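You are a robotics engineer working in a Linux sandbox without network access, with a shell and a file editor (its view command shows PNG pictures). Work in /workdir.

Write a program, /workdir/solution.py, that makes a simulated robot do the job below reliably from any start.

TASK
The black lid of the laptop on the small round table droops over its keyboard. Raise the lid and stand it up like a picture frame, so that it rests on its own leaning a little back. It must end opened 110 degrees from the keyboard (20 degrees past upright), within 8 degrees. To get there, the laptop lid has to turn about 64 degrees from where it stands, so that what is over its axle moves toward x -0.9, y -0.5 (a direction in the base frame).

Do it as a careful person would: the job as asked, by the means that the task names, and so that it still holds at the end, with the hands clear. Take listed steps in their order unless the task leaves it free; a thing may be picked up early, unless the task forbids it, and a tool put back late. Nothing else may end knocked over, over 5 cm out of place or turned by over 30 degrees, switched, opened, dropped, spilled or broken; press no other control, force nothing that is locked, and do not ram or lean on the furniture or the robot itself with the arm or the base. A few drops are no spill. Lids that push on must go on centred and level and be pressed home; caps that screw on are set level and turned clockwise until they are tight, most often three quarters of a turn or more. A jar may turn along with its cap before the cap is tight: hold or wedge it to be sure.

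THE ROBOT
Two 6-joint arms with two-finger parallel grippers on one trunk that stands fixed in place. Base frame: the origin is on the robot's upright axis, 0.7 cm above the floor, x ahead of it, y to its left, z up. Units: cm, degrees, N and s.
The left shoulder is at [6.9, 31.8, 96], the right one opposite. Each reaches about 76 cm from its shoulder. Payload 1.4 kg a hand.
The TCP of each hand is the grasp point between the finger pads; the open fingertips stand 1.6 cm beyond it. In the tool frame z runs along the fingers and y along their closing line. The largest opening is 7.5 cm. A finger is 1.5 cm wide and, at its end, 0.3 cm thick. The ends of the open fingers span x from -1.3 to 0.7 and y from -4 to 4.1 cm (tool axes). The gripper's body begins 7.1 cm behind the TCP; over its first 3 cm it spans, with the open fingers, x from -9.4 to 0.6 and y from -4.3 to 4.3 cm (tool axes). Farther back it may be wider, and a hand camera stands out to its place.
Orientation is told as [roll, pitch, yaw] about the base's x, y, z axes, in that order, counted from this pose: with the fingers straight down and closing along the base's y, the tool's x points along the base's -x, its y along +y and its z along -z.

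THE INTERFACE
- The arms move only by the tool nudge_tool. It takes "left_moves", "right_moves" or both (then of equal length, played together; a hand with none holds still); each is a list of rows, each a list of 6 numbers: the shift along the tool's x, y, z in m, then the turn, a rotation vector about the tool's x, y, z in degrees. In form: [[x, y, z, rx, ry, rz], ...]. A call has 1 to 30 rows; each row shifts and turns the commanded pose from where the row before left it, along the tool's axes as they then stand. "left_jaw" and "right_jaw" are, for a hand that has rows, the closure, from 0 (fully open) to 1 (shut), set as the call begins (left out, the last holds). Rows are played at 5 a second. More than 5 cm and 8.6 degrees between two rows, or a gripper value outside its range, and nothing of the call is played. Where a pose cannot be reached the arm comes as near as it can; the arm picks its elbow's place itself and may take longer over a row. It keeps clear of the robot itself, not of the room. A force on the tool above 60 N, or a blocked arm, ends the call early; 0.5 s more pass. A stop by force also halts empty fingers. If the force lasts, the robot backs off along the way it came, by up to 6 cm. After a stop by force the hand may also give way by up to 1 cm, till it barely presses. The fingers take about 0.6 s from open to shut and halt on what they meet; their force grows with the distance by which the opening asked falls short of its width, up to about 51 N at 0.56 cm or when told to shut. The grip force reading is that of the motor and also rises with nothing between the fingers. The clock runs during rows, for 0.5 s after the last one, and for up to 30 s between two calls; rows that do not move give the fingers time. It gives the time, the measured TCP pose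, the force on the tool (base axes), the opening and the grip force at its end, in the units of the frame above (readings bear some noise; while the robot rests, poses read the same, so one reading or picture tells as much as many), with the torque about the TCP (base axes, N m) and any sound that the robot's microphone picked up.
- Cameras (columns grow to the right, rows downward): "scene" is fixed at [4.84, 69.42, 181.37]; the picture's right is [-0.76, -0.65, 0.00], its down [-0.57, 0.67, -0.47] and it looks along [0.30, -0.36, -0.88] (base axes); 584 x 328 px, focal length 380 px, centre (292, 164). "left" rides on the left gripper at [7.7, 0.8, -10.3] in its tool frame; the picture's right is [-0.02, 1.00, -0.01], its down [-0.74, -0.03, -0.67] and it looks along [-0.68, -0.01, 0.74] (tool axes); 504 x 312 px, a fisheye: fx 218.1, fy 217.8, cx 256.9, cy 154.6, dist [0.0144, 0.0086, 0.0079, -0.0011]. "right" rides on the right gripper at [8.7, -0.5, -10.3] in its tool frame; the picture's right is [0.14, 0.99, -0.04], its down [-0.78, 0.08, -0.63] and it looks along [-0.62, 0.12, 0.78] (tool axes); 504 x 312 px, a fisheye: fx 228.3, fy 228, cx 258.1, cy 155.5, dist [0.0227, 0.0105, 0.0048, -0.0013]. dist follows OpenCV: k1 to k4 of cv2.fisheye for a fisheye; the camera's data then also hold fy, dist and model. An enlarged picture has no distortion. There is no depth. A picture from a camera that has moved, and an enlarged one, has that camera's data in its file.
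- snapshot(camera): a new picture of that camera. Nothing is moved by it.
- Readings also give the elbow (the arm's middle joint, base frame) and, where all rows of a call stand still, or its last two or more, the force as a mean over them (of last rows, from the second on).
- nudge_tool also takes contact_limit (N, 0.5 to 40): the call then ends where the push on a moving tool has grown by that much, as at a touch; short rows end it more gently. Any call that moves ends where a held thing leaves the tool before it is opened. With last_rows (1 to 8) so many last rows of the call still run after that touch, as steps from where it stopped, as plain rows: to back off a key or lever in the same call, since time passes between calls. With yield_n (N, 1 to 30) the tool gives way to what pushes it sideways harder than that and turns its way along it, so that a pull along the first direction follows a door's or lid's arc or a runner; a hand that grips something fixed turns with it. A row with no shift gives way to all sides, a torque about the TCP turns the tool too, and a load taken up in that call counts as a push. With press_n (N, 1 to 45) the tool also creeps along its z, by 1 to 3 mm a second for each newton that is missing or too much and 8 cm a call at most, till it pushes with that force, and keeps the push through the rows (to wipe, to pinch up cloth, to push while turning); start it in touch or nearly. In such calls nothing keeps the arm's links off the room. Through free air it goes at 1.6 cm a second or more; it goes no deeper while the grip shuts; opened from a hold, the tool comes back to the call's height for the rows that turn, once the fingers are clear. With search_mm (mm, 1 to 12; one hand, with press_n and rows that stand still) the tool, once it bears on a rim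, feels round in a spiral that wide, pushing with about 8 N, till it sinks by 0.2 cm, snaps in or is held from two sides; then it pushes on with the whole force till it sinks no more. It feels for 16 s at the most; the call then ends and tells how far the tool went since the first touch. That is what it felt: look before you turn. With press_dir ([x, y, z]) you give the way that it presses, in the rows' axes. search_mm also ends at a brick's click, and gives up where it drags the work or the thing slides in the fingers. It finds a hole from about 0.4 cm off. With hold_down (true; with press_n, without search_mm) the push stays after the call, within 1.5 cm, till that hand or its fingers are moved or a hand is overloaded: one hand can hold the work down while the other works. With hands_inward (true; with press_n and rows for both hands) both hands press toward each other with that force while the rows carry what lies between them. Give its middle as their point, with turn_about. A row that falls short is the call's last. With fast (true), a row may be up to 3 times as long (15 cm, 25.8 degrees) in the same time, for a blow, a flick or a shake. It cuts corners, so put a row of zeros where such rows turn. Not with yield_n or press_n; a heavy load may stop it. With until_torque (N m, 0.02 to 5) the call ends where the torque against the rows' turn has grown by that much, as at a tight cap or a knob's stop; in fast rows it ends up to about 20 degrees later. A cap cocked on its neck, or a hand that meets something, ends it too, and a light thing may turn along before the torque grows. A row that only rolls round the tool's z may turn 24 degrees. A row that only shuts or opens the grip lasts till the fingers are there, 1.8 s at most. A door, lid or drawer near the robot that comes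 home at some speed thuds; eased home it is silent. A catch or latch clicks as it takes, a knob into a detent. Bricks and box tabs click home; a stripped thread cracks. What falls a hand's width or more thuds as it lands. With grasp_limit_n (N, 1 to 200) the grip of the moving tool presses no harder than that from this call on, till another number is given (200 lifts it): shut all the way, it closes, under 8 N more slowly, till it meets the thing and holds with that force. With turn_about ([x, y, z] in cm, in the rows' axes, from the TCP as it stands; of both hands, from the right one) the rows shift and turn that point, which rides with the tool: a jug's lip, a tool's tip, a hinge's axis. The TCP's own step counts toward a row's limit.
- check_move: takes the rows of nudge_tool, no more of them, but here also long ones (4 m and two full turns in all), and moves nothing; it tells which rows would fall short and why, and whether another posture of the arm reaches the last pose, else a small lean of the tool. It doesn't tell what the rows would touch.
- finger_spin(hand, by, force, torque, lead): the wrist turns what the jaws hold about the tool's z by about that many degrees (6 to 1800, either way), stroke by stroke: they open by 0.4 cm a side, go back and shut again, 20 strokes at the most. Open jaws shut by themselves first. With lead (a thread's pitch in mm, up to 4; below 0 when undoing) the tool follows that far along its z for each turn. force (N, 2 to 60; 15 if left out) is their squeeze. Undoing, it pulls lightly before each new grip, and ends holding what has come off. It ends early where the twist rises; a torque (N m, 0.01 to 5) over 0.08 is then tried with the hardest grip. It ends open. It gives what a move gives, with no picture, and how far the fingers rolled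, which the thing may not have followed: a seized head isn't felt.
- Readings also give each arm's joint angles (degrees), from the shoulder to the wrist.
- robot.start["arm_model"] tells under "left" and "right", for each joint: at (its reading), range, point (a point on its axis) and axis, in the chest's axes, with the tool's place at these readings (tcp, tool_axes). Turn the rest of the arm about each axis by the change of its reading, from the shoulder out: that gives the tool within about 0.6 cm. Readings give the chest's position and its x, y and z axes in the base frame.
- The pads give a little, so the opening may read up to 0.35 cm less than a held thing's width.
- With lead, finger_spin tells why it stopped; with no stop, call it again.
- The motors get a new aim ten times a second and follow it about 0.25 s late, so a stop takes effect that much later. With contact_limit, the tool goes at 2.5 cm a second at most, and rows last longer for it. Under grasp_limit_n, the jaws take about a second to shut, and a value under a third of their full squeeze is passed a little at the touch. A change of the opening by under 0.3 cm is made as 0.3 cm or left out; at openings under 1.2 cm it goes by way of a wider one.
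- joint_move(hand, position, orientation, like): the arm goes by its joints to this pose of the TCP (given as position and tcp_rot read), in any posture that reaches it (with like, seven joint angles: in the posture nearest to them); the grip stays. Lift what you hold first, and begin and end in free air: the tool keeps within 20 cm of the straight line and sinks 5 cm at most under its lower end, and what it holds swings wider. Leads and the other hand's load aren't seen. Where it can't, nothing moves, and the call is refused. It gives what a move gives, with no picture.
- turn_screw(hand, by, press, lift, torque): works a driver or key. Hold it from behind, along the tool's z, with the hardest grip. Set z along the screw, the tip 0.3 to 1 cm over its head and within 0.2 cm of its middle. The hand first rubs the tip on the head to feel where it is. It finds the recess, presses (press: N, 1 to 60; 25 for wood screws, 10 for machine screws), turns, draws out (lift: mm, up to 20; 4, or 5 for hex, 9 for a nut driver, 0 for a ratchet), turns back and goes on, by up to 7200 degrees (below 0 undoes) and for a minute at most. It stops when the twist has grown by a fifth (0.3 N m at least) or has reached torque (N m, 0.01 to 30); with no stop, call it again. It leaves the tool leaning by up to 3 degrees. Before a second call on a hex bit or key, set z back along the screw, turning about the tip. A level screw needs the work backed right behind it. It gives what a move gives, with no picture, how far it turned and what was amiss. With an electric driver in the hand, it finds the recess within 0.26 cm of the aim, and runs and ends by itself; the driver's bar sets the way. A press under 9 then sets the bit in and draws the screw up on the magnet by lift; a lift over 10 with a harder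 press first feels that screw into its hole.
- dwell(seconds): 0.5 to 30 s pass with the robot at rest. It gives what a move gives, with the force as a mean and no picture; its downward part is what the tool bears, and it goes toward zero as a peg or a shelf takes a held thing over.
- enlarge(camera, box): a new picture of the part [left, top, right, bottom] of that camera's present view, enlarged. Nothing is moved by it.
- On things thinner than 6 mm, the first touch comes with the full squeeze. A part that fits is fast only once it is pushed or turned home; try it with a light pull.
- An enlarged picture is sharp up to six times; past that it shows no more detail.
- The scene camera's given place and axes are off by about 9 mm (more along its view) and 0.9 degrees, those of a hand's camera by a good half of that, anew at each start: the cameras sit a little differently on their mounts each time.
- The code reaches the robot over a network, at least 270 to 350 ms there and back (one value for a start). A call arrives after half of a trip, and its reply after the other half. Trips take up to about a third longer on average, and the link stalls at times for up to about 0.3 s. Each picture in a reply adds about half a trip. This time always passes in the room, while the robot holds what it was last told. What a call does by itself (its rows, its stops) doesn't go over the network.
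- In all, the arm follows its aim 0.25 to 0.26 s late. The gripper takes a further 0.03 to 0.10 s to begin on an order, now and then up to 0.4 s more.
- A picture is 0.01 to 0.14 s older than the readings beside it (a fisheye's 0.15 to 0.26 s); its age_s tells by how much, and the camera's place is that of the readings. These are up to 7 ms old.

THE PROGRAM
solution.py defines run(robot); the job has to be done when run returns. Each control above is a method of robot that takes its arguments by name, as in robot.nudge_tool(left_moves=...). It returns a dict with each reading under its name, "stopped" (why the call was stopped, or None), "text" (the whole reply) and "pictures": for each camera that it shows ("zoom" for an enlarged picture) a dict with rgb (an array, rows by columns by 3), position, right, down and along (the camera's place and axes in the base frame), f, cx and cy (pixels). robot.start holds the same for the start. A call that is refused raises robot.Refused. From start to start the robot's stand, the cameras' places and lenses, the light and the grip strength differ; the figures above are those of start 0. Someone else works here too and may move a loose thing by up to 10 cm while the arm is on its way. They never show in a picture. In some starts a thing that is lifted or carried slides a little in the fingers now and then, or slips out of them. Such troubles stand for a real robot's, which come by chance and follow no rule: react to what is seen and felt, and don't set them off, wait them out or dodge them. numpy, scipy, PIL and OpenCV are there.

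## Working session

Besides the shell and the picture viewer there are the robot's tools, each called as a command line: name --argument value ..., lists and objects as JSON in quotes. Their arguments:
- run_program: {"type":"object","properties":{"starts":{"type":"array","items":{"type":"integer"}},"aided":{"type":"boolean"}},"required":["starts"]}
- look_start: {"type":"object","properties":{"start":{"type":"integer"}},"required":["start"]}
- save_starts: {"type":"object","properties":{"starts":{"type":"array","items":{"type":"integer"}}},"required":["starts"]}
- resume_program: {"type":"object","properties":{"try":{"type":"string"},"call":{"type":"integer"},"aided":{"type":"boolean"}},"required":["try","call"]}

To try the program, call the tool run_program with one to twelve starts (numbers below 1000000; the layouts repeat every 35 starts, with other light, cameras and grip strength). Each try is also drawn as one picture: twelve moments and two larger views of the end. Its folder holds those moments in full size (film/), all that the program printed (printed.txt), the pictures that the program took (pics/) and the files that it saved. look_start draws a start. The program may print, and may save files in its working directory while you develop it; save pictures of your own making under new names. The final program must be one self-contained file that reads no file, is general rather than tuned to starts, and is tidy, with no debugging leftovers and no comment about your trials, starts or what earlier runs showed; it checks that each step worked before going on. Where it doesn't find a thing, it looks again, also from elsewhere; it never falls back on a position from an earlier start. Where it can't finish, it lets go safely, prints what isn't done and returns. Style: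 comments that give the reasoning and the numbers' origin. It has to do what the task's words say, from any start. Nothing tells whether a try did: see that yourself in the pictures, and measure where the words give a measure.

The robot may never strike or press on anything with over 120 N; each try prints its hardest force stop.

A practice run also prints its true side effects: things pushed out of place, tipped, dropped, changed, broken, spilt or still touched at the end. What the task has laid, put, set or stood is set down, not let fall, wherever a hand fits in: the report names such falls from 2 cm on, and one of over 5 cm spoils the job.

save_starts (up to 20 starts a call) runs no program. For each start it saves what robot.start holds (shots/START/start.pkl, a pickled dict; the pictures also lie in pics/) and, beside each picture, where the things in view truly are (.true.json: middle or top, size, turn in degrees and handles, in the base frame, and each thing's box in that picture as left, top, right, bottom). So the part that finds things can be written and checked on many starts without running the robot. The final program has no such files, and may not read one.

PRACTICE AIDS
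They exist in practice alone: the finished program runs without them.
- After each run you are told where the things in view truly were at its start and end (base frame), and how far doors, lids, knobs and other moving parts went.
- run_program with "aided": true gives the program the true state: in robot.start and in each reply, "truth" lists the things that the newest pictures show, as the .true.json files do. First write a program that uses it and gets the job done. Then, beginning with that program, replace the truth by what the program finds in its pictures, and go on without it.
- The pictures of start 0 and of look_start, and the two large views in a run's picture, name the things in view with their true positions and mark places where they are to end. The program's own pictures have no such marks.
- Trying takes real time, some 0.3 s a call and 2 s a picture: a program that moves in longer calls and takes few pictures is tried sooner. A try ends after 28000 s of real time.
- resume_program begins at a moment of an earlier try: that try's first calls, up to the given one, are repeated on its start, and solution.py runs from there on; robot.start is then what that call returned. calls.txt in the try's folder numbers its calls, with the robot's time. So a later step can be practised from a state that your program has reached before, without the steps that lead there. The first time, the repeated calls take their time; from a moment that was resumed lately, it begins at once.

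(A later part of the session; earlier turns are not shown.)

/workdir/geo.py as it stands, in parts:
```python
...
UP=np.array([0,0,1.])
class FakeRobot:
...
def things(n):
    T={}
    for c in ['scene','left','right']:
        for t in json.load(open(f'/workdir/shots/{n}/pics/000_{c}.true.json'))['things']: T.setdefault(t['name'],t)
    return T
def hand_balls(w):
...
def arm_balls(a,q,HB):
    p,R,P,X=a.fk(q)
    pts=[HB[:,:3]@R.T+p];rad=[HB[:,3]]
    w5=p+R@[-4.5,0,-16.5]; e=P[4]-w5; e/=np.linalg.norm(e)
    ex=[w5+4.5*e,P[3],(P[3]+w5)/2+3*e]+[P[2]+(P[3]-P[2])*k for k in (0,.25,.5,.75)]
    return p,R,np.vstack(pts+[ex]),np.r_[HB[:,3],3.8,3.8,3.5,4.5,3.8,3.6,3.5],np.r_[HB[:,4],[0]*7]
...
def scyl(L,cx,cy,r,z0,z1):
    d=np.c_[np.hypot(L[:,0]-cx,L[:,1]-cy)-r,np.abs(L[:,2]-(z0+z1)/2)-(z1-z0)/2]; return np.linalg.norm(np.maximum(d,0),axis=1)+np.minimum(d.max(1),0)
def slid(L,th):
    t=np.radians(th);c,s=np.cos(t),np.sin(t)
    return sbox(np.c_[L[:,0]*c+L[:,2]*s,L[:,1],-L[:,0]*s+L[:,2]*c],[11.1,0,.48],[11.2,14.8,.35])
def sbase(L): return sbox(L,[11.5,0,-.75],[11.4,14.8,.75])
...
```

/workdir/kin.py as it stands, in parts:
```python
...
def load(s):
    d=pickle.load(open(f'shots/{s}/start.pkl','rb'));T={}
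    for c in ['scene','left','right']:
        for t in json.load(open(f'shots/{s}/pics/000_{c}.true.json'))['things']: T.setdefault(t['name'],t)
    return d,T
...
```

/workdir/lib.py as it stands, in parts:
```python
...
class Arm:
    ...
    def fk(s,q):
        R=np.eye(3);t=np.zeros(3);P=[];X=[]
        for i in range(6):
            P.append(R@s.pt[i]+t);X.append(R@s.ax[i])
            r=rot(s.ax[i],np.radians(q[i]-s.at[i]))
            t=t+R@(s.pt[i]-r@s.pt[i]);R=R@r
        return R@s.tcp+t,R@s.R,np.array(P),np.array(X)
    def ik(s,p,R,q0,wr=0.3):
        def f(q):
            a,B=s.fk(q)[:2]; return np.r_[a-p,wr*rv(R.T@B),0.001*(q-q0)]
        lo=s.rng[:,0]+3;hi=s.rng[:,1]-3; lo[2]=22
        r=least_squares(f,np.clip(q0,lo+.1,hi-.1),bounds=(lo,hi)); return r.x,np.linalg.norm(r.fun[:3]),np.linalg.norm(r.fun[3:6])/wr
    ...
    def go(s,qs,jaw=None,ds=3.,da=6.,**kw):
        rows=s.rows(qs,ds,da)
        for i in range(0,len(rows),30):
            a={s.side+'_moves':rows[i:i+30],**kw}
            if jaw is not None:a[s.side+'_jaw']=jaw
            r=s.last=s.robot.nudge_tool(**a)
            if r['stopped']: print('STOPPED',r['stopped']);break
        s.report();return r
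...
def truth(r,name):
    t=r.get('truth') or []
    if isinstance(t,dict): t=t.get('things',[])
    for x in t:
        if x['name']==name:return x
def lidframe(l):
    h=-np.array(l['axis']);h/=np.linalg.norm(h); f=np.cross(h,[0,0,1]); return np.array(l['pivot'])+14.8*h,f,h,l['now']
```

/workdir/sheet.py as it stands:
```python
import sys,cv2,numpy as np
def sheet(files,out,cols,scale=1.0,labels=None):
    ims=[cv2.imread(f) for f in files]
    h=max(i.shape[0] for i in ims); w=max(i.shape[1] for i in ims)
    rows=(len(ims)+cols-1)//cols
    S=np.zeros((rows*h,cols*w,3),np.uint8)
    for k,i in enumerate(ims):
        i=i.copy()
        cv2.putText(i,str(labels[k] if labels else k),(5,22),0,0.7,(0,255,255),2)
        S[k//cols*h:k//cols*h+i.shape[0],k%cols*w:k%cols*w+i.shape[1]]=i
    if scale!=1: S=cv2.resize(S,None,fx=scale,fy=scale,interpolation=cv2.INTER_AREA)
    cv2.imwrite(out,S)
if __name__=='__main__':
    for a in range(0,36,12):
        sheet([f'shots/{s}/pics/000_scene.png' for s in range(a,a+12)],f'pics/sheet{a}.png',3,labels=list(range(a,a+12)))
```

```bash
cd /workdir && cat > study3.py <<'E'
from geo import *
def stab(L): return scyl(L,-1,8,31.5,-4.5,-1.5)
def frame(xang,pitch=0,yaw=0):
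    z=np.array([np.sin(np.radians(yaw))*np.cos(np.radians(pitch)),np.cos(np.radians(yaw))*np.cos(np.radians(pitch)),-np.sin(np.radians(pitch))])
    x=np.array([np.cos(np.radians(xang)),0,np.sin(np.radians(xang))]);x-=z*(x@z);x/=np.linalg.norm(x)
    return np.c_[x,np.cross(z,x),z]
def lever(a,O,A,th,f1,h1,q0,w,vb,vl):
    HB=hand_balls(w)
    t=np.radians(th);u=np.array([np.cos(t),0,np.sin(t)]);n=np.array([-np.sin(t),0,np.cos(t)])
    nb=np.r_[np.linalg.norm(HB[:,:3]-vb,axis=1),[99]*7];nl=np.r_[np.linalg.norm(HB[:,:3]-vl,axis=1),[99]*7]
    cb=np.minimum(1.2,0.1*nb-.2);cl=np.minimum(1.2,0.1*nl-.2)
    def f(q,info=False):
        p,R,B,rad,fin=arm_balls(a,q,HB);L=(B-O)@A;Rl=A.T@R
        tip=(p+R@vb-O)@A;c=(p+R@vl-O)@A
        dl=(slid(L,th)-rad);db=(np.minimum(sbase(L),stab(L))-rad)
        if info: return f"b{tip.round(1)} r2 {c@u:.1f} n{c@n:.1f} ch{c[1]:.1f} z{Rl[:,2]} x{Rl[:,0]} lid{(dl-cl).min():.1f} base{(db-cb).min():.1f} q{q.round(0)}"
        return np.r_[5*(tip[[0,2]]-[f1,0]),1*(tip[1]-h1),5*(c@n-0.1),3*max(0,-12.3-c[1]),3*np.maximum(0,cl-dl),3*np.maximum(0,cb-db),.003*(q-q0)]
    lo=a.rng[:,0]+8;hi=a.rng[:,1]-8;lo[2]=25
    r=least_squares(f,np.clip(q0,lo+.1,hi-.1),bounds=(lo,hi));return r.x,f(r.x,True),r.cost
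def V(kind,w):
    g=w/2
    return {'i':([.7,-(g+.25),1.6],[-9.4,g+2.8,-6.3],250,30),'ii':([.7,g+2.8,-6.3],[-9.4,-g-2.8,-6.3],335,0),'iib':([.7,g+.25,1.6],[-9.4,-g-2.8,-6.3],335,20),'iii':([-9.4,-g-2.8,-6.3],[.7,g+2.8,-6.3],160,0)}[kind]
if __name__=='__main__':
  S=[]
  for s in range(35):
    rb=FakeRobot(s);T=things(s);O,f,h,th0=lidframe(T['laptop lid']);A=np.c_[f,h,UP]
    a=Arm(rb,'right');b=Arm(rb,'left');S.append((s,th0,((a.pt[1]-O)@A).round(0),((b.pt[1]-O)@A).round(0)))
  for x in sorted(S,key=lambda x:x[2][0]):print(*x)
  for s in [33,5]:
    rb=FakeRobot(s);T=things(s);O,f,h,th0=lidframe(T['laptop lid']);A=np.c_[f,h,UP];a=Arm(rb,'right')
    for kind in ['i','ii','iib','iii']:
      print(s,kind);q=None
      for th,w in [(43,0),(55,7.5),(65,7.5),(72,7.5),(78,7.5)]:
        vb,vl,xa,pi=V(kind,w)
        if q is None:
            R=A@frame(xa,pi,10);p=O+A@[14,-11,0]-R@vb
            q=min([a.ik(p,R,np.array([-5,75,45,j4,25,j6])) for j4 in(-30,30) for j6 in (-80,0,80)],key=lambda r:r[1]+.3*r[2])[0]
        q,i,c=lever(a,O,A,th,14.3,-11.5,q,w,np.array(vb),np.array(vl));print('  ',th,i,round(c,1))
E
python study3.py
```

```text
19 46.8 [-68. -37.  20.] [-40.  19.  20.]
7 46.4 [-67. -40.  20.] [-38.  15.  20.]
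9 64.4 [-67. -41.  20.] [-39.  14.  20.]
0 46.4 [-65. -36.  21.] [-36.  18.  21.]
16 61.0 [-46. -36.  22.] [-55.  23.  22.]
10 51.0 [-45. -37.  21.] [-51.  22.  21.]
12 62.1 [-45. -35.  21.] [-55.  24.  21.]
33 45.7 [-45. -38.  20.] [-55.  21.  20.]
34 48.7 [-45. -39.  21.] [-55.  20.  21.]
27 62.7 [-44. -39.  20.] [-54.  20.  20.]
4 49.4 [-42. -37.  21.] [-50.  23.  21.]
6 64.7 [-42. -35.  20.] [-48.  25.  20.]
13 60.0 [-42. -37.  21.] [-51.  22.  21.]
18 45.7 [-42. -34.  20.] [-53.  25.  20.]
29 55.0 [-42. -35.  20.] [-49.  25.  20.]
5 51.5 [-41. -39.  20.] [-46.  20.  20.]
8 50.5 [-41. -34.  20.] [-57.  24.  20.]
23 48.0 [-41. -34.  21.] [-48.  25.  21.]
25 61.3 [-41. -36.  21.] [-57.  22.  21.]
1 62.9 [-40. -33.  21.] [-56.  24.  21.]
11 45.7 [-40. -40.  20.] [-55.  18.  20.]
14 57.7 [-40. -41.  20.] [-53.  18.  20.]
31 55.0 [-40. -37.  21.] [-58.  21.  21.]
20 55.0 [-39. -33.  21.] [-50.  26.  21.]
26 48.6 [-39. -40.  20.] [-46.  20.  20.]
30 65.0 [-39. -40.  19.] [-50.  19.  19.]
32 52.1 [-39. -41.  21.] [-48.  18.  21.]
15 62.0 [-38. -39.  21.] [-50.  20.  21.]
17 49.2 [-38. -33.  20.] [-51.  26.  20.]
24 55.0 [-38. -41.  21.] [-49.  18.  21.]
3 60.4 [-37. -39.  21.] [-53.  19.  21.]
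21 55.0 [-37. -32.  20.] [-52.  26.  20.]
22 62.4 [-37. -33.  21.] [-54.  25.  21.]
28 55.0 [-36. -34.  21.] [-53.  24.  21.]
2 62.3 [-34. -39.  20.] [-49.  19.  20.]
33 i
   43 b[ 14.4 -12.   -0.8] r2 17.8 n0.1 ch-12.3 z[ 0.34  0.76 -0.55] x[-0.39 -0.41 -0.82] lid-0.2 base-0.6 q[  5.  86.  25.  26.  49. -24.] 14.1
   55 b[ 14.2 -12.1   0. ] r2 19.9 n0.2 ch-12.3 z[ 0.29  0.86 -0.42] x[-0.66 -0.13 -0.74] lid-0.4 base-0.0 q[ 3. 78. 41. 12. 40.  2.] 1.7
   65 b[ 14.3 -11.8  -0. ] r2 16.3 n0.1 ch-11.6 z[ 0.16  0.87 -0.46] x[-0.35 -0.39 -0.85] lid-0.1 base-0.0 q[  4.  85.  25.  32.  36. -30.] 0.1
   72 b[ 14.3 -11.5   0. ] r2 13.8 n0.1 ch-12.3 z[ 0.18  0.9  -0.41] x[-0.16 -0.38 -0.91] lid0.2 base-0.0 q[  4.  75.  49.  12.  34. -36.] 0.0
   78 b[ 14.1 -11.8   0.3] r2 12.8 n-0.1 ch-12.4 z[ 0.25  0.89 -0.37] x[-0.08 -0.36 -0.93] lid0.5 base-0.4 q[  4.  70.  64.  -5.  36. -34.] 4.0
33 ii
   43 b[ 14.6 -13.5  -0.3] r2 15.2 n0.3 ch-12.5 z[ 0.27  0.96 -0.  ] x[ 0.72 -0.21 -0.66] lid-0.5 base-0.1 q[  5. 101.  25. -35.  31. -49.] 6.8
   55 b[ 14.3 -12.9  -0. ] r2 19.7 n0.1 ch-12.4 z[0.21 0.98 0.01] x[ 0.87 -0.19 -0.45] lid-0.3 base0.2 q[  5.  98.  25. -34.  27. -62.] 1.3
   65 b[ 14.3 -11.5   0. ] r2 16.2 n0.1 ch-11.7 z[0.08 1.   0.05] x[ 0.98 -0.07 -0.18] lid0.2 base0.2 q[  6. 100.  25. -44.  21. -71.] 0.0
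   72 b[ 14.2 -11.5   0.2] r2 14.2 n-0.0 ch-11.2 z[0.21 0.97 0.13] x[ 0.98 -0.21 -0.04] lid-0.0 base-0.3 q[  8.  95.  42. -63.  31. -75.] 1.0
   78 b[ 13.9 -11.5   0.5] r2 13.2 n-0.3 ch-11.2 z[0.17 0.98 0.12] x[ 0.98 -0.17  0.06] lid0.3 base-0.9 q[  8.  94.  45. -64.  28. -80.] 9.8
33 iib
   43 b[15.3 -9.5 -0.2] r2 7.3 n1.5 ch-13.0 z[ 0.26  0.92 -0.29] x[ 0.95 -0.3  -0.11] lid-0.2 base-0.8 q[   5.   79.   62.  -20.   34. -110.] 49.6
   55 b[ 14.3 -12.4  -0. ] r2 19.7 n0.2 ch-12.5 z[ 0.16  0.88 -0.45] x[ 0.8  -0.38 -0.47] lid-0.3 base0.2 q[   3.   85.   25.   32.   34. -105.] 1.5
   65 b[ 14.3 -11.3  -0. ] r2 16.3 n0.1 ch-12.4 z[ 0.22  0.91 -0.36] x[ 0.92 -0.31 -0.24] lid-0.1 base0.2 q[   4.   73.   58.   -1.   34. -110.] 0.2
   72 b[ 14.3 -11.5   0. ] r2 13.9 n0.1 ch-11.9 z[ 0.33  0.89 -0.32] x[ 0.92 -0.37 -0.07] lid-0.0 base-0.0 q[   5.   69.   73.  -22.   40. -110.] 0.0
   78 b[ 14.2 -12.9   0.2] r2 12.3 n-0.0 ch-12.4 z[ 0.43  0.86 -0.28] x[ 0.9  -0.44  0.04] lid0.0 base-0.3 q[   5.   67.   83.  -36.   44. -110.] 2.4
33 iii
   43 b[ 14.5 -12.3  -0.2] r2 14.3 n0.3 ch-8.8 z[ 0.31  0.93 -0.19] x[-0.74  0.36  0.56] lid-0.4 base-0.2 q[  8.  93.  32. -17.  37. 110.] 3.3
   55 b[ 14.3 -11.5   0. ] r2 19.6 n0.0 ch-8.9 z[ 0.27  0.96 -0.1 ] x[-0.86  0.29  0.42] lid-0.4 base0.2 q[  8.  93.  28. -21.  34. 106.] 1.4
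   65 b[ 14.2 -11.6   0.1] r2 16.3 n0.0 ch-10.0 z[0.53 0.83 0.17] x[-0.84  0.49  0.21] lid-0.7 base0.3 q[ 10.  89.  54. -65.  53. 110.] 3.5
   72 b[ 13.9 -11.7   0.2] r2 14.2 n-0.0 ch-9.2 z[0.47 0.87 0.17] x[-0.88  0.47  0.04] lid-1.0 base-0.2 q[ 10.  89.  56. -68.  49. 101.] 7.7
   78 b[ 13.9 -11.5   0.5] r2 13.3 n-0.3 ch-11.3 z[0.16 0.98 0.12] x[-0.98  0.17 -0.05] lid-0.0 base-0.9 q[  8.  94.  44. -64.  28. 101.] 9.9
5 i
   43 b[ 14.3 -11.2  -0. ] r2 19.1 n0.1 ch-12.3 z[ 0.16  0.83 -0.53] x[-0.36 -0.44 -0.82] lid-0.1 base0.2 q[ 10.  85.  25.  34.  41. -30.] 0.1
   55 b[ 14.2 -12.1   0. ] r2 19.9 n0.2 ch-12.3 z[ 0.29  0.86 -0.42] x[-0.66 -0.13 -0.74] lid-0.4 base-0.0 q[10. 67. 66. -4. 41.  4.] 1.7
   65 b[ 14.3 -11.5   0. ] r2 16.3 n0.1 ch-11.6 z[ 0.13  0.88 -0.46] x[-0.34 -0.39 -0.86] lid-0.0 base-0.0 q[ 11.  70.  57.  14.  36. -29.] 0.0
   72 b[ 14.3 -11.5   0. ] r2 13.8 n0.1 ch-12.3 z[ 0.18  0.9  -0.41] x[-0.16 -0.38 -0.91] lid0.2 base-0.0 q[ 11.  65.  71.  -3.  36. -33.] 0.0
   78 b[ 14.1 -11.8   0.3] r2 12.8 n-0.1 ch-12.4 z[ 0.25  0.89 -0.37] x[-0.08 -0.36 -0.93] lid0.5 base-0.4 q[ 11.  63.  81. -17.  38. -31.] 4.0
5 ii
   43 b[ 14.5 -12.   -0.3] r2 15.7 n0.2 ch-12.3 z[-0.02  1.    0.02] x[ 0.7   0.03 -0.71] lid-0.3 base-0.2 q[ 12. 102.  25. -41.  16. -41.] 2.5
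   55 b[ 14.3 -11.5   0. ] r2 19.8 n0.1 ch-12.3 z[-0.08  1.    0.03] x[ 0.89  0.09 -0.45] lid0.2 base0.2 q[ 12. 100.  25. -44.  12. -55.] 0.0
   65 b[ 14.3 -11.5   0. ] r2 16.2 n0.1 ch-12.3 z[-0.06  1.    0.02] x[ 0.98  0.07 -0.18] lid0.2 base0.2 q[ 13.  89.  50. -53.  14. -75.] 0.0
   72 b[ 14.2 -11.5   0.2] r2 14.2 n-0.0 ch-11.3 z[0.22 0.97 0.14] x[ 0.98 -0.21 -0.04] lid-0.0 base-0.3 q[ 15.  87.  63. -75.  34. -75.] 1.0
   78 b[ 13.9 -11.5   0.5] r2 13.2 n-0.3 ch-11.3 z[0.17 0.98 0.13] x[ 0.98 -0.18  0.05] lid0.3 base-0.9 q[ 15.  86.  65. -76.  31. -80.] 9.7
5 iib
   43 b[15.3 -9.4 -0.3] r2 7.2 n1.5 ch-13.0 z[ 0.24  0.92 -0.3 ] x[ 0.95 -0.29 -0.1 ] lid-0.2 base-0.7 q[  12.   73.   78.  -29.   36. -110.] 46.7
   55 b[ 14.3 -11.4  -0. ] r2 19.9 n0.0 ch-12.4 z[ 0.05  0.91 -0.42] x[ 0.83 -0.27 -0.49] lid-0.2 base0.2 q[  10.   76.   44.   26.   30. -110.] 0.3
   65 b[ 14.3 -11.4  -0. ] r2 16.3 n0.1 ch-12.3 z[ 0.2   0.9  -0.38] x[ 0.92 -0.3  -0.23] lid-0.1 base0.2 q[  11.   65.   75.  -10.   36. -110.] 0.1
   72 b[ 14.3 -11.5   0. ] r2 13.8 n0.1 ch-11.7 z[ 0.32  0.88 -0.34] x[ 0.93 -0.36 -0.06] lid-0.0 base-0.0 q[  13.   63.   87.  -29.   42. -110.] 0.0
   78 b[ 14.2 -12.7   0.1] r2 12.3 n-0.0 ch-12.4 z[ 0.41  0.87 -0.29] x[ 0.91 -0.41  0.05] lid0.0 base-0.2 q[  13.   63.   94.  -44.   46. -110.] 1.9
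5 iii
   43 b[ 14.5 -12.4  -0.2] r2 14.2 n0.3 ch-8.8 z[ 0.3   0.93 -0.2 ] x[-0.75  0.36  0.56] lid-0.4 base-0.2 q[ 15.  81.  59. -31.  39. 110.] 3.3
   55 b[ 14.3 -11.5   0. ] r2 19.5 n0.0 ch-8.7 z[ 0.26  0.96 -0.12] x[-0.86  0.28  0.41] lid-0.4 base0.2 q[ 15.  80.  57. -36.  36. 105.] 1.4
   65 b[ 14.1 -12.1   0.1] r2 16.2 n0.2 ch-10.4 z[0.59 0.78 0.21] x[-0.81  0.55  0.21] lid-0.5 base-0.0 q[ 18.  83.  72. -79.  61. 109.] 2.8
   72 b[ 13.9 -11.6   0.2] r2 14.2 n-0.0 ch-9.1 z[0.47 0.87 0.17] x[-0.88  0.47  0.04] lid-1.0 base-0.2 q[ 18.  84.  72. -78.  52. 100.] 7.7
   78 b[ 13.9 -11.5   0.5] r2 13.2 n-0.3 ch-11.3 z[0.17 0.98 0.13] x[-0.98  0.18 -0.05] lid-0.0 base-0.9 q[ 15.  86.  65. -76.  31. 100.] 9.8
```

```bash
cd /workdir && cat >> lib.py <<'E'
KJ=np.array([80,80,80,10,10,10.])
def offset(a,q,pt,F,M=(0,0,0)):
    """joint offsets (deg) that make the arm at q exert force F (N) at world point pt (cm) and moment M (Nm)"""
    p,R,P,X=a.fk(q)
    tau=np.array([X[i]@(np.cross((pt-P[i])/100,F)+M) for i in range(6)])
    return np.degrees(tau/KJ)
E
cat > solution.py <<'E'
import sys; sys.path.insert(0,'/workdir')
from study3 import *
def run(robot):
    a=Arm(robot,'right')
    l=truth(robot.start,'laptop lid')
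    O,f,h,th0=lidframe(l);A=np.c_[f,h,UP]
    vb,vl,xa,pi=V('i',0);vb=np.array(vb);vl=np.array(vl)
    R=A@frame(xa,pi,10);p=O+A@[14,-11,0]-R@vb
    q=a.ik(p,R,np.array([-5,75,45,30,25,-30]))[0]
    q,i,c=lever(a,O,A,th0-4,14.5,-11,q,0,vb,vl);print(i,c)
    p,R=a.fk(q)[:2]
    qs=[a.ik(p+A@d,R,q)[0] for d in ([0,-12,6],[0,-6,2],[0,0,1])]
    qm=a.q.copy();qm[3]=0;qm[0]=-15
    a.go([qm,qs[0]],jaw=1.0)
    a.go(qs[1:],ds=1.5)
    log=[]
    tip=p+R@vb
    for F in [(0,0,-5),(0,0,-15),(0,0,-25),(-6,0,-25),(6,0,-25),(0,6,-25),(0,-6,-25),(0,0,-25),(0,0,-15),(0,0,-5)]:
        qc=q+offset(a,q,tip,A@np.array(F,float))
        a.go([qc,qc,qc,qc],ds=1.5,da=4)
        r=a.last;qr=np.array(r['right_joint angles'])[J];pp,RR=a.fk(qr)[:2]
        print('   F',F,'tip',(pp+RR@vb-O)@A,'q-qdes',qr-q)
        log.append((qc,qr,r['right_contact_force'],r['right_wrist_torque']))
        if F==(0,0,-25) and len(log)<5: robot.enlarge(camera='scene',box=[300,170,484,327]);robot.snapshot(camera='right')
    pickle.dump(log,open('log.pkl','wb'))
E
```

```text
(no output)
```

run_program --starts '[8]' --aided true

```text
start 8: the program ran to its end; ended at 35 s after 14 calls; force stops 0; side effects: laptop is still touched; picture: runs/009_start8/film.png
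truly, at the start (base frame, cm): laptop lid middle [62.9, -11.0, 85.1], turned to 50.5 degrees (shut 0.0, open 130.0); laptop cable plug middle [60.7, -26.5, 75.5], turned 164.0 degrees; adapter lead middle [60.8, -32.6, 75.0]; small screwdriver middle [39.6, -6.1, 75.4], turned 140.0 degrees; parts carton middle [62.7, 21.1, 79.6], turned 75.0 degrees; parts box lid middle [60.1, 11.9, 79.4], turned 77.0 degrees; small parts box middle [60.1, 11.9, 77.1], turned 77.0 degrees; small screwdriver middle [34.8, 1.3, 75.4], turned -67.0 degrees; laptop middle [67.5, -12.3, 75.5], turned 164.0 degrees; water bottle middle [75.0, 11.0, 88.3], turned 54.0 degrees; usb cable middle [77.4, -24.0, 74.4]; bottle cap middle [75.0, 11.0, 103.1], turned 54.0 degrees
truly, at the end (base frame, cm): laptop lid middle [62.8, -10.9, 85.1], turned to 50.5 degrees (shut 0.0, open 130.0); laptop cable plug middle [60.6, -26.3, 75.5], turned 164.0 degrees; usb cable middle [77.4, -24.4, 74.2]; adapter lead middle [60.7, -32.5, 75.0]; laptop middle [67.4, -12.2, 75.5], turned 164.0 degrees; usb adapter middle [64.7, -36.0, 71.5], turned 9.0 degrees; usb plug middle [84.3, -9.1, 75.1], turned 112.0 degrees; parts carton middle [62.7, 21.1, 79.6], turned 75.0 degrees; parts box lid middle [60.1, 11.9, 79.4], turned 77.0 degrees; small parts box middle [60.1, 11.9, 77.1], turned 77.0 degrees; small screwdriver middle [39.6, -6.1, 75.4], turned 140.0 degrees; small screwdriver middle [34.8, 1.3, 75.4], turned -67.0 degrees; water bottle middle [75.0, 11.0, 88.3], turned 54.0 degrees; bottle cap middle [75.0, 11.0, 103.1], turned 54.0 degrees
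truly, parts that move: laptop lid turns from 0 (shut) to 130 (open) degrees: 50.5 at the start, 50.5 to 50.6 on the way, 50.5 at the end
04  3.96] dR [ 1.45 -6.15  0.61] dq [-0.3  -3.54  0.52 -3.06 -2.19  0.17] F [4.5, -1.4, 6.7] w 0.0 fkerr 0.05 0.05
   F (0, 0, -5) tip [ 14.76 -11.47   0.48] q-qdes [-0.3  -1.44  1.69 -0.81  0.82  0.12]
t=14.3 p [ 66.84 -25.25  77.67] dp [6.42 0.91 9.86] dR [  5.67 -17.64   2.47] dq [-0.3  -7.02 -2.22 -7.76 -7.91  0.05] F [3.5, -0.5, 15.0] w 0.0 fkerr 0.07 0.1
   F (0, 0, -15) tip [ 14.83 -11.54  -0.04] q-qdes [-0.3  -0.74  1.29 -1.01  1.12 -0.08]
t=16.9 p [ 66.53 -25.28  77.07] dp [11.48  1.93 14.64] dR [ 10.62 -27.64   3.09] dq [ -0.3  -10.2   -5.95 -10.46 -13.63   0.04] F [2.8, -0.3, 25.2] w 0.0 fkerr 0.07 0.11
   F (0, 0, -25) tip [ 14.52 -11.68  -0.56] q-qdes [-0.3   0.26 -0.11  0.79  1.42 -0.18]
t=19.8 p [ 66.25 -24.96  76.92] dp [15.06  0.28 14.55] dR [  8.11 -36.33   1.63] dq [ -1.19 -10.54  -7.62 -16.58 -11.45  -1.09] F [7.1, -1.4, 23.6] w 0.0 fkerr 0.07 0.06
   F (-6, 0, -25) tip [ 14.13 -11.45  -0.7 ] q-qdes [-0.2   0.76 -0.71  1.59  0.72  0.42]
t=22.6 p [ 70.08 -27.66  77.2 ] dp [11.07  1.7  14.08] dR [  6.67 -27.57   4.71] dq [  0.19  -8.37  -5.98 -12.25 -10.62  -0.34] F [4.1, -0.3, 19.3] w 0.0 fkerr 0.06 0.09
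   F (6, 0, -25) tip [ 18.98 -13.1   -0.42] q-qdes [-0.8   1.26 -1.21 -7.91  7.32 -2.28]
t=25.1 p [ 67.41 -23.01  77.1 ] dp [11.78  0.97 13.88] dR [  8.14 -29.37   2.67] dq [ -0.75  -9.34  -5.55 -13.65 -10.38  -0.49] F [-0.1, -1.0, 21.2] w 0.0 fkerr 0.09 0.06
   F (0, 6, -25) tip [14.78 -9.16 -0.53] q-qdes [ 1.7   0.96  0.09 -3.71  0.22 -0.38]
t=27.5 p [ 67.04 -28.33  76.98] dp [12.79  2.1  15.23] dR [ 10.06 -30.68   3.61] dq [  0.16 -11.36  -4.75 -13.08 -14.49   0.16] F [0.7, 0.5, 24.3] w 0.0 fkerr 0.09 0.11
   F (0, -6, -25) tip [ 15.95 -14.55  -0.77] q-qdes [-2.3  -0.74  1.29 -0.51  5.02 -0.38]
t=29.5 p [ 67.02 -25.57  77.08] dp [11.97  1.64 14.65] dR [  9.21 -28.82   3.16] dq [ -0.3  -10.    -6.35 -11.36 -12.33  -0.16] F [3.1, -0.3, 24.1] w 0.0 fkerr 0.04 0.07
   F (0, 0, -25) tip [ 15.15 -11.91  -0.64] q-qdes [-0.3   0.46 -0.51 -0.11  2.72 -0.38]
t=32.1 p [ 66.84 -24.88  77.63] dp [6.42 1.28 9.82] dR [  6.47 -17.47   2.88] dq [-0.1  -6.22 -3.72 -6.96 -8.61  0.05] F [-3.8, 0.4, 14.4] w 0.0 fkerr 0.08 0.11
   F (0, 0, -15) tip [ 14.76 -11.16   0.02] q-qdes [-0.1   0.06 -0.21 -0.21  0.42 -0.08]
t=34.8 p [ 67.05 -24.65  78.1 ] dp [2.18 0.47 3.93] dR [ 2.37 -6.99  1.43] dq [-0.1  -2.34 -1.08 -3.26 -3.39 -0.03] F [7.7, -1.1, 5.5] w 0.0 fkerr 0.05 0.04
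   F (0, 0, -5) tip [ 14.89 -10.94   0.41] q-qdes [-0.1  -0.24  0.09 -1.01 -0.38 -0.08]
```

```bash
cd /workdir && ls runs/009_start8/pics runs/009_start8/film && python -c "
from sheet import sheet
import glob
d='runs/009_start8/'
sheet(sorted(glob.glob(d+'pics/0*_zoom.png'))+sorted(glob.glob(d+'pics/0*_right.png'))[1:]+sorted(glob.glob(d+'film/*.png'))[6:10],'pics/t.png',2)"
```

```text
runs/009_start8/film:
00_0s.png
01_6s.png
02_6s.png
03_12s.png
04_17s.png
05_17s.png
06_23s.png
07_23s.png
08_30s.png
09_35s.png
10_35s.png
11_35s.png

runs/009_start8/pics:
000_left.json
000_left.png
000_right.json
000_right.png
000_scene.json
000_scene.png
009_zoom.json
009_zoom.png
010_right.json
010_right.png
```

View /workdir/pics/t.png

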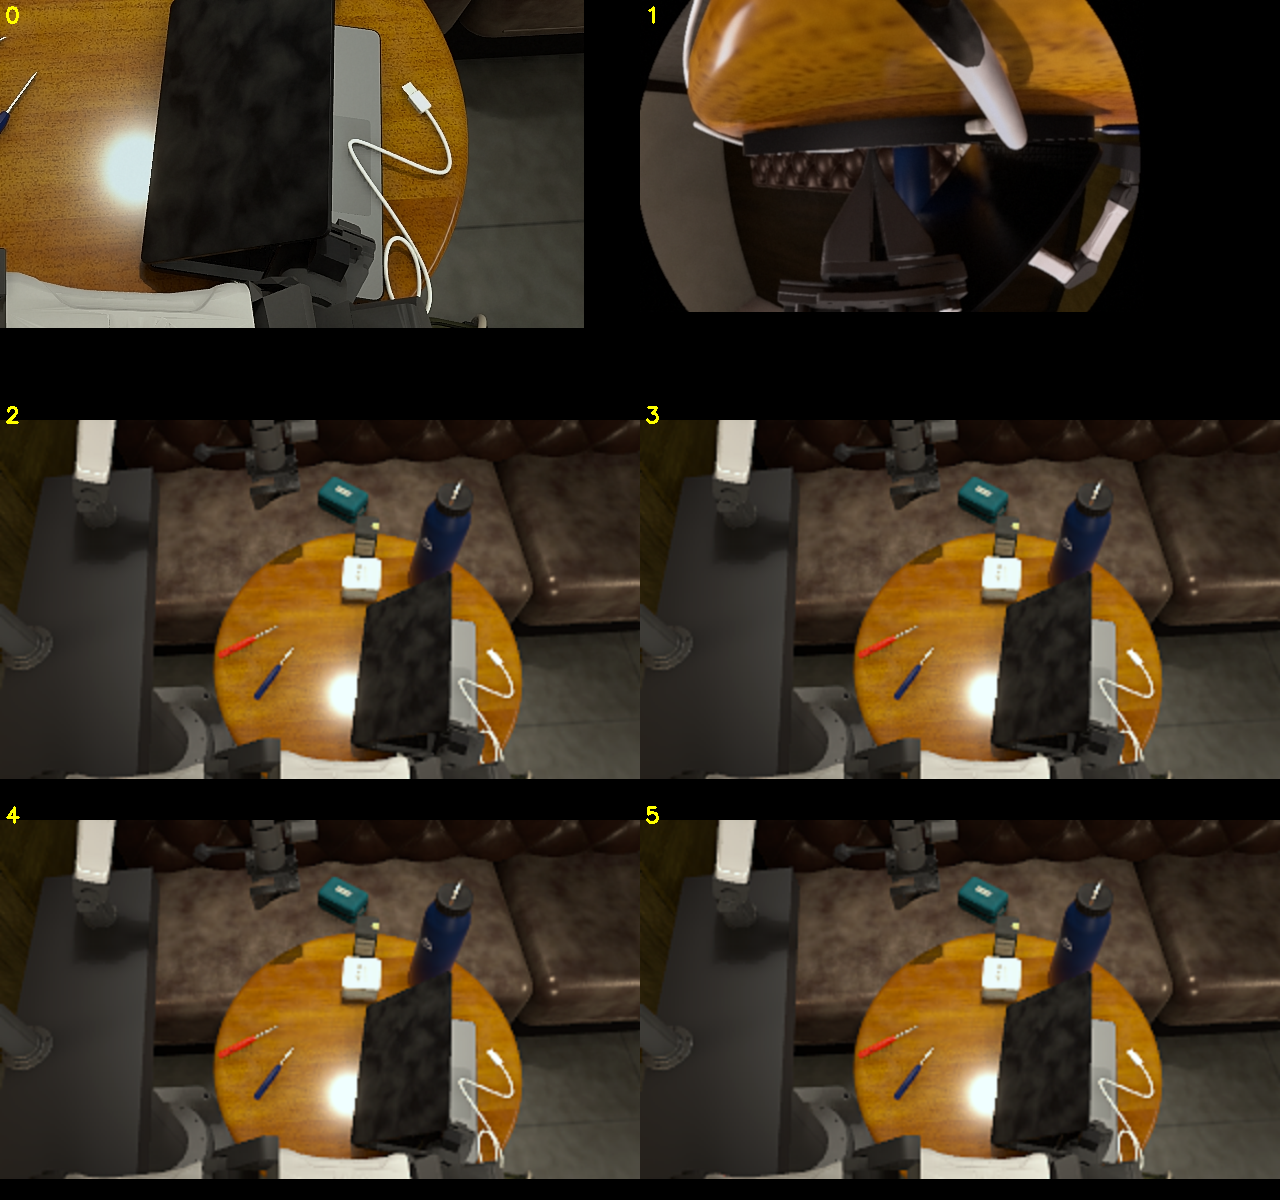

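```bash
cd /workdir && cat > solution.py <<'E'
import sys; sys.path.insert(0,'/workdir')
from study3 import *
import io,contextlib
def run(robot):
    a=Arm(robot,'right');a.report=lambda:None
    l=truth(robot.start,'laptop lid')
    O,f,h,th0=lidframe(l);A=np.c_[f,h,UP]
    vb,vl,xa,pi=V('i',0);vb=np.array(vb);vl=np.array(vl)
    R=A@frame(xa,pi,10);p=O+A@[14,-11,0]-R@vb
    q=a.ik(p,R,np.array([-5,75,45,30,25,-30]))[0]
    q,i,c=lever(a,O,A,th0-4,14.5,-11,q,0,vb,vl);print(i,c)
    p,R=a.fk(q)[:2]
    qs=[a.ik(p+A@d,R,q)[0] for d in ([0,-12,6],[0,-6,2],[0,0,1])]
    qm=a.q.copy();qm[3]=0;qm[0]=-15
    a.go([qm,qs[0]],jaw=1.0)
    a.go(qs[1:],ds=1.5)
    tip=p+R@vb
    for F in [(0,0,-5),(0,0,-25),(0,2,-25),(0,4,-25),(0,6,-25),(0,6,-25),(0,6,-25),(0,8,-25),(0,10,-25),(0,12,-25),(0,12,-25),(0,6,-25),(0,0,-25),(0,0,-25),(-4,0,-25),(-8,0,-25),(-12,0,-25),(-12,0,-25),(0,0,-25),(0,0,-5)]:
        qc=q+offset(a,q,tip,A@np.array(F,float))
        a.go([qc,qc,qc,qc],ds=1.,da=3)
        r=a.last;qr=np.array(r['right_joint angles'])[J];pp,RR=a.fk(qr)[:2]
        print(F,'tip',(pp+RR@vb-O)@A,'F',np.array(r['right_contact_force'])@A,'M',np.array(r['right_wrist_torque'])@A)
E
```

```text
(no output)
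```

run_program --starts '[3]' --aided true

```text
start 3: the program ran to its end; ended at 56 s after 22 calls; force stops 0; side effects: none; picture: runs/010_start3/film.png
truly, at the start (base frame, cm): laptop lid middle [58.7, -4.1, 85.5], turned to 60.4 degrees (shut 0.0, open 130.0); parts carton middle [57.6, 28.2, 78.8], turned 101.0 degrees; parts box lid middle [56.1, 18.8, 78.7], turned 89.0 degrees; adapter lead middle [58.3, -26.2, 74.3]; small parts box middle [56.1, 18.8, 76.4], turned 89.0 degrees; laptop cable plug middle [58.2, -20.1, 74.8], turned 164.0 degrees; usb adapter middle [62.6, -29.4, 71.1], turned 6.0 degrees; small screwdriver middle [34.7, -2.1, 74.8], turned 104.0 degrees; small screwdriver middle [27.8, 4.3, 74.8], turned -59.0 degrees; water bottle middle [71.2, 16.3, 87.6], turned 93.0 degrees; usb cable middle [69.6, -17.1, 74.9]; bottle cap middle [71.2, 16.3, 102.5], turned 93.0 degrees; laptop middle [64.9, -5.9, 74.8], turned 164.0 degrees
truly, at the end (base frame, cm): laptop lid middle [56.3, -3.2, 85.5], turned to 60.5 degrees (shut 0.0, open 130.0); usb cable middle [67.8, -18.8, 74.6]; parts carton middle [57.6, 28.2, 78.8], turned 101.0 degrees; parts box lid middle [56.1, 18.8, 78.7], turned 89.0 degrees; laptop middle [62.1, -5.8, 74.8], turned 156.0 degrees; small parts box middle [56.1, 18.8, 76.4], turned 89.0 degrees; usb plug middle [80.9, -6.6, 74.4], turned 70.0 degrees; laptop power key middle [59.9, 8.7, 75.6], slid to -0.0 (shut 0.0, open 0.1); small screwdriver middle [27.8, 4.3, 74.8], turned -59.0 degrees; bottle cap middle [71.2, 16.3, 102.5], turned 93.0 degrees; water bottle middle [71.2, 16.3, 87.6], turned 93.0 degrees; small screwdriver middle [34.7, -2.1, 74.8], turned 104.0 degrees
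truly, parts that move: laptop lid turns from 0 (shut) to 130 (open) degrees: 60.4 at the start, 60.3 to 60.5 on the way, 60.5 at the end; laptop power key slides from 0 (shut) to 1 (open) mm: -0 at the start, -0 to -0 on the way, -0 at the end
b[ 14.5 -11.    0. ] r2 12.9 n0.1 ch-12.2 z[ 0.25  0.85 -0.47] x[ 0.26 -0.52 -0.81] lid-0.0 base-0.0 q[  2.  60.  84. -10.  43. -58.] 0.012983472576545616
(0, 0, -5) tip [ 14.72 -11.06   0.66] F [-3.85 -1.08  6.6 ] M [ 0.03 -0.02 -0.04]
(0, 0, -25) tip [ 14.14 -11.35  -0.87] F [ 0.8   0.85 23.4 ] M [ 0.19 -0.24 -0.03]
(0, 2, -25) tip [ 13.85 -10.81  -0.81] F [ 0.64 -1.17 22.9 ] M [ 0.22 -0.17 -0.01]
(0, 4, -25) tip [ 13.82 -10.48  -0.58] F [-0.02 -1.77 23.2 ] M [ 0.3  -0.09  0.02]
(0, 6, -25) tip [ 13.81 -10.12  -0.41] F [ 2.15 -2.1  22.3 ] M [0.28 0.04 0.12]
(0, 6, -25) tip [ 13.81 -10.12  -0.41] F [ 1.87 -2.59 22.7 ] M [ 0.3  -0.05  0.08]
(0, 6, -25) tip [ 13.81 -10.12  -0.41] F [ 2.19 -2.61 22.2 ] M [ 0.31 -0.06  0.07]
(0, 8, -25) tip [13.74 -9.88 -0.32] F [ 6.71 -2.06 21.  ] M [0.34 0.31 0.25]
(0, 10, -25) tip [13.67 -9.57 -0.29] F [ 4.53 -4.65 21.2 ] M [0.44 0.2  0.24]
(0, 12, -25) tip [13.25 -8.69 -0.31] F [ 3.94 -4.4  18.6 ] M [0.41 0.09 0.27]
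(0, 12, -25) tip [13.25 -8.69 -0.31] F [ 4.58 -4.11 19.1 ] M [0.46 0.07 0.28]
(0, 6, -25) tip [13.47 -9.07 -0.33] F [ 4.2   2.43 19.5 ] M [ 0.19 -0.09 -0.01]
(0, 0, -25) tip [ 14.08 -10.95  -0.65] F [ 0.11  1.07 23.5 ] M [ 0.31 -0.3   0.  ]
(0, 0, -25) tip [ 14.08 -10.95  -0.65] F [ 0.39  0.84 23.6 ] M [ 0.28 -0.26 -0.01]
STOPPED stopped in row 7 (right hand): the arm was blocked (hand on something outside); the commanded pose is now the measured one
(-4, 0, -25) tip [ 14.43 -10.05   1.25] F [-7.06 -2.61  4.2 ] M [-0.01 -0.1   0.05]
(-8, 0, -25) tip [13.49 -9.82  0.72] F [-2.66 -1.99  4.5 ] M [0.28 0.03 0.17]
(-12, 0, -25) tip [12.83 -9.49  0.63] F [2.76 0.15 5.6 ] M [0.1  0.03 0.1 ]
(-12, 0, -25) tip [12.83 -9.49  0.63] F [ 3.27 -0.54  5.8 ] M [0.06 0.03 0.06]
(0, 0, -25) tip [ 15.61 -10.9    1.  ] F [ 3.81  1.59 -1.1 ] M [-0.01  0.02  0.03]
(0, 0, -5) tip [17.88 -9.61 19.32] F [ 2.93  1.03 -1.  ] M [-0.01  0.05 -0.06]
```

```bash
cd /workdir && cat > t.py <<'E'
from geo import *
log=pickle.load(open('runs/009_start8/log.pkl','rb'))
a=Arm(FakeRobot(8),'right')
for qc,q,F,M in log:
    p,R,P,X=a.fk(q)
    tau=np.array([X[i]@(np.cross((p-P[i])/100,F)+M) for i in range(6)])
    Jt=np.array([np.r_[np.cross(X[i],(p-P[i])/100),X[i]] for i in range(6)])
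    tk=KJ*np.radians(q-qc)
    print('tau_read',tau,'K dq',tk,'F from Kdq',np.linalg.solve(Jt,tk).round(1),F)
E
python t.py; cat runs/010_start3/calls.txt | cut -c1-150 | head -30
```

```text
tau_read [-1.11 -4.63 -3.19 -1.31 -0.2  -0.12] K dq [-0.41 -4.94  0.73 -0.53 -0.38  0.03] F from Kdq [-60.1  13.4   7.3   0.1 -11.7 -11.5] [4.5, -1.4, 6.7]
tau_read [-0.54 -9.44 -5.79 -1.9  -1.21 -0.13] K dq [-0.41 -9.8  -3.09 -1.36 -1.38  0.01] F from Kdq [-42.8   9.4  16.1   0.2  -8.5  -8.2] [3.5, -0.5, 15.0]
tau_read [ -0.39 -15.15  -8.8   -2.42  -2.31  -0.01] K dq [ -0.41 -14.25  -8.31  -1.83  -2.38   0.01] F from Kdq [ 7.6 -2.6 24.6  0.1  1.5  1.5] [2.8, -0.3, 25.2]
tau_read [ -1.16 -15.06  -9.32  -3.13  -2.18  -0.22] K dq [ -1.66 -14.71 -10.64  -2.89  -2.    -0.19] F from Kdq [38.1 -9.9 23.6  0.2  6.3  6.2] [7.1, -1.4, 23.6]
tau_read [ -0.23 -12.64  -7.84  -2.86  -1.48  -0.19] K dq [  0.27 -11.68  -8.35  -2.14  -1.85  -0.06] F from Kdq [30.8 -5.8 18.9  0.3  5.8  4.7] [4.1, -0.3, 19.3]
tau_read [ -0.52 -12.51  -7.02  -1.79  -2.21   0.03] K dq [ -1.05 -13.05  -7.75  -2.38  -1.81  -0.08] F from Kdq [ 3.  -1.3 21.1  0.2 -0.1 -0.1] [-0.1, -1.0, 21.2]
tau_read [  0.33 -14.42  -8.21  -2.17  -2.44  -0.02] K dq [  0.22 -15.86  -6.64  -2.28  -2.53   0.03] F from Kdq [-40.6  10.8  26.3  -0.1  -8.6  -7.1] [0.7, 0.5, 24.3]
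tau_read [ -0.41 -14.81  -8.75  -2.63  -2.05  -0.15] K dq [ -0.41 -13.97  -8.87  -1.98  -2.15  -0.03] F from Kdq [19.6 -5.  23.9  0.   3.8  3.5] [3.1, -0.3, 24.1]
tau_read [ 0.45 -7.82 -3.89 -0.51 -1.68  0.09] K dq [-0.14 -8.68 -5.19 -1.22 -1.5   0.01] F from Kdq [ 6.  -1.6 14.9  0.1  1.1  1.1] [-3.8, 0.4, 14.4]
tau_read [-1.09 -4.59 -3.61 -1.87 -0.05 -0.29] K dq [-0.14 -3.26 -1.51 -0.57 -0.59 -0.01] F from Kdq [-7.1  1.6  5.2  0.2 -1.6 -1.5] [7.7, -1.1, 5.5]
1 6.4 s nudge_tool
2 9.2 s nudge_tool
3 11.9 s nudge_tool
4 17.1 s nudge_tool
5 18.9 s nudge_tool
6 20.7 s nudge_tool
7 22.5 s nudge_tool
8 24.1 s nudge_tool
9 25.7 s nudge_tool
10 27.5 s nudge_tool
11 29.3 s nudge_tool
12 31.1 s nudge_tool
13 32.7 s nudge_tool
14 34.9 s nudge_tool
15 37.1 s nudge_tool
16 38.8 s nudge_tool
17 41.5 s nudge_tool
18 43.7 s nudge_tool
19 45.7 s nudge_tool
20 47.3 s nudge_tool
21 50.7 s nudge_tool
22 56.0 s nudge_tool
```

View /workdir/runs/010_start3/film.png

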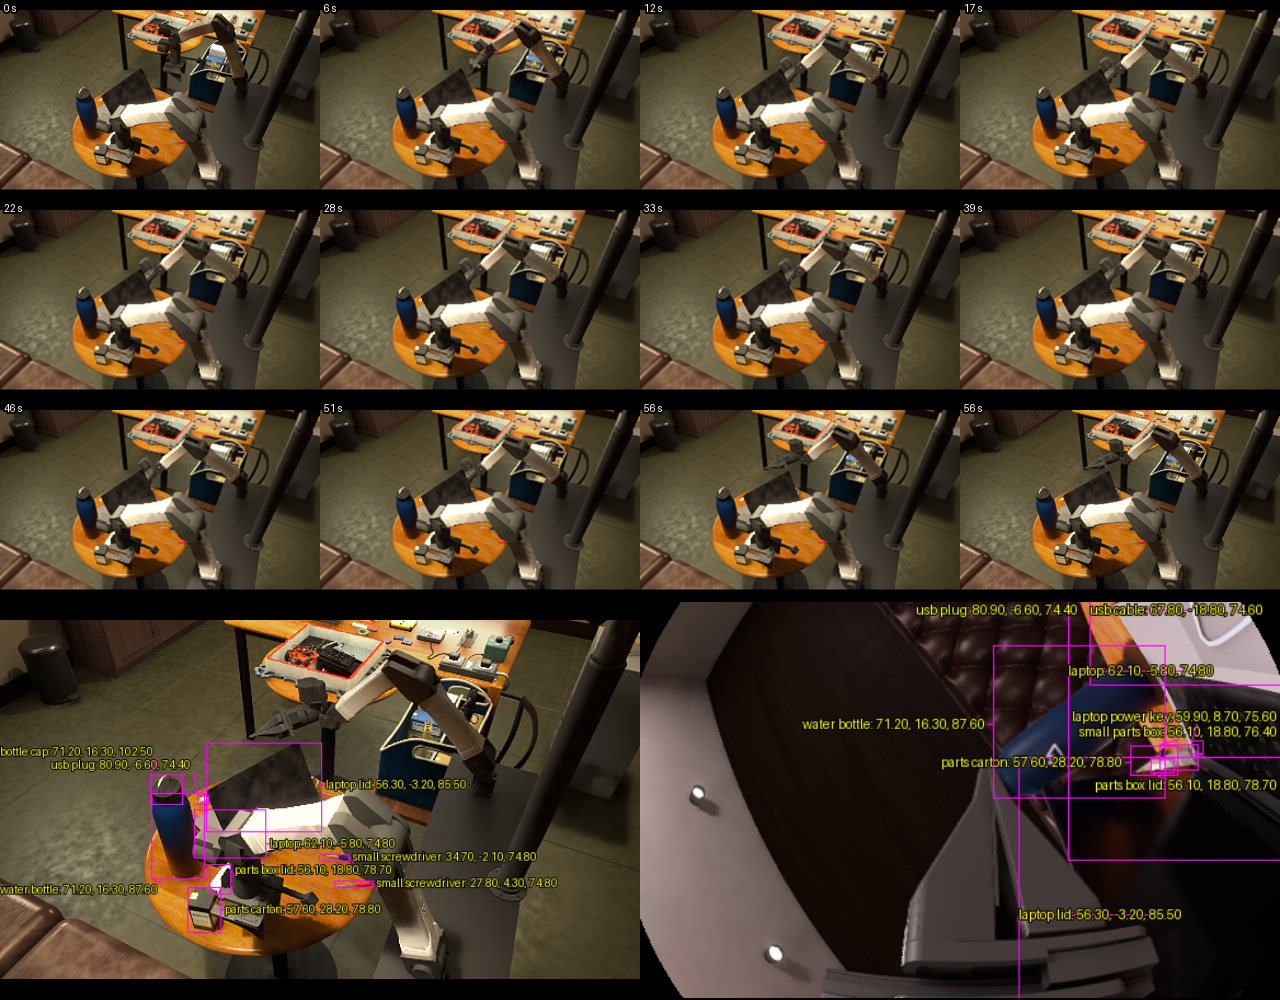

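```bash
cd /workdir && cat > t.py <<'E'
from study3 import *
rb=FakeRobot(3);a=Arm(rb,'right');T=things(3);O,f,h,th0=lidframe(T['laptop lid']);A=np.c_[f,h,UP]
q=np.array([2,60,84,-10,43,-58.]);p,R=a.fk(q)[:2];tip=p+R@[.7,-.25,1.6]
for F in [(0,0,-25),(0,6,-25),(0,12,-25),(-4,0,-25),(-8,0,-25)]:
    o=offset(a,q,tip,A@np.array(F,float));print(F,o,(a.fk(q+o)[0]-O)@A)
print(a.rng)
E
python t.py
```

```text
(0, 0, -25) [ 0.   10.21  6.11 21.31 10.24  2.78] [ -1.17 -19.8  -14.61]
(0, 6, -25) [ 2.28  9.93  5.67 19.45  5.88  2.88] [ -1.29 -16.84 -13.68]
(0, 12, -25) [ 4.56  9.66  5.22 17.58  1.51  2.97] [ -1.65 -13.94 -12.63]
(-4, 0, -25) [ 0.8  10.78  7.04 25.2   7.53  3.86] [ -4.26 -19.42 -14.82]
(-8, 0, -25) [ 1.59 11.35  7.97 29.1   4.82  4.94] [ -7.29 -19.13 -14.75]
[[-148.  173.]
 [ -88.  118.]
 [   2.  175.]
 [ -88.   88.]
 [   2.  178.]
 [-118.  118.]]
```

```bash
cd /workdir && cat > solution.py <<'E'
import sys; sys.path.insert(0,'/workdir')
from study3 import *
def run(robot):
    a=Arm(robot,'right');a.report=lambda:None
    l=truth(robot.start,'laptop lid')
    O,f,h,th0=lidframe(l);A=np.c_[f,h,UP]
    vb,vl,xa,pi=V('i',0);vb=np.array(vb);vl=np.array(vl)
    R=A@frame(265,42,10);p=O+A@[15,-12.5,0]-R@vb
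    q=a.ik(p,R,np.array([-5,75,45,30,25,-30]))[0];print(q)
    qs=[a.ik(p+A@d,R,q)[0] for d in ([0,-12,6],[0,-6,2],[0,0,1])]
    qm=a.q.copy();qm[3]=0;qm[0]=-15
    a.go([qm,qs[0]],jaw=1.0)
    a.go(qs[1:],ds=1.5)
    tip=p+R@vb
    for P,dh in [(5,0),(15,0),(15,2),(15,4),(15,6),(15,8),(15,10),(15,8),(15,6),(15,4),(15,2),(15,0),(15,-2),(0,0)]:
        qd=a.ik(p+h*dh,R,q)[0]
        qc=qd+offset(a,qd,tip+h*dh,A@np.array([0,0,-P],float))
        a.go([qc,qc,qc],ds=1.,da=3)
        r=a.last;qr=np.array(r['right_joint angles'])[J];pp,RR=a.fk(qr)[:2]
        l=truth(robot.snapshot(camera='scene'),'laptop lid') if dh in(0,10,6) else None
        if dh in(0,10,6): robot.snapshot(camera='right')
        print(P,dh,'tip',(pp+RR@vb-O)@A,'F',np.array(r['right_contact_force'])@A,l and (lidframe(l)[0]-O)@A)
E
```

```text
(no output)
```

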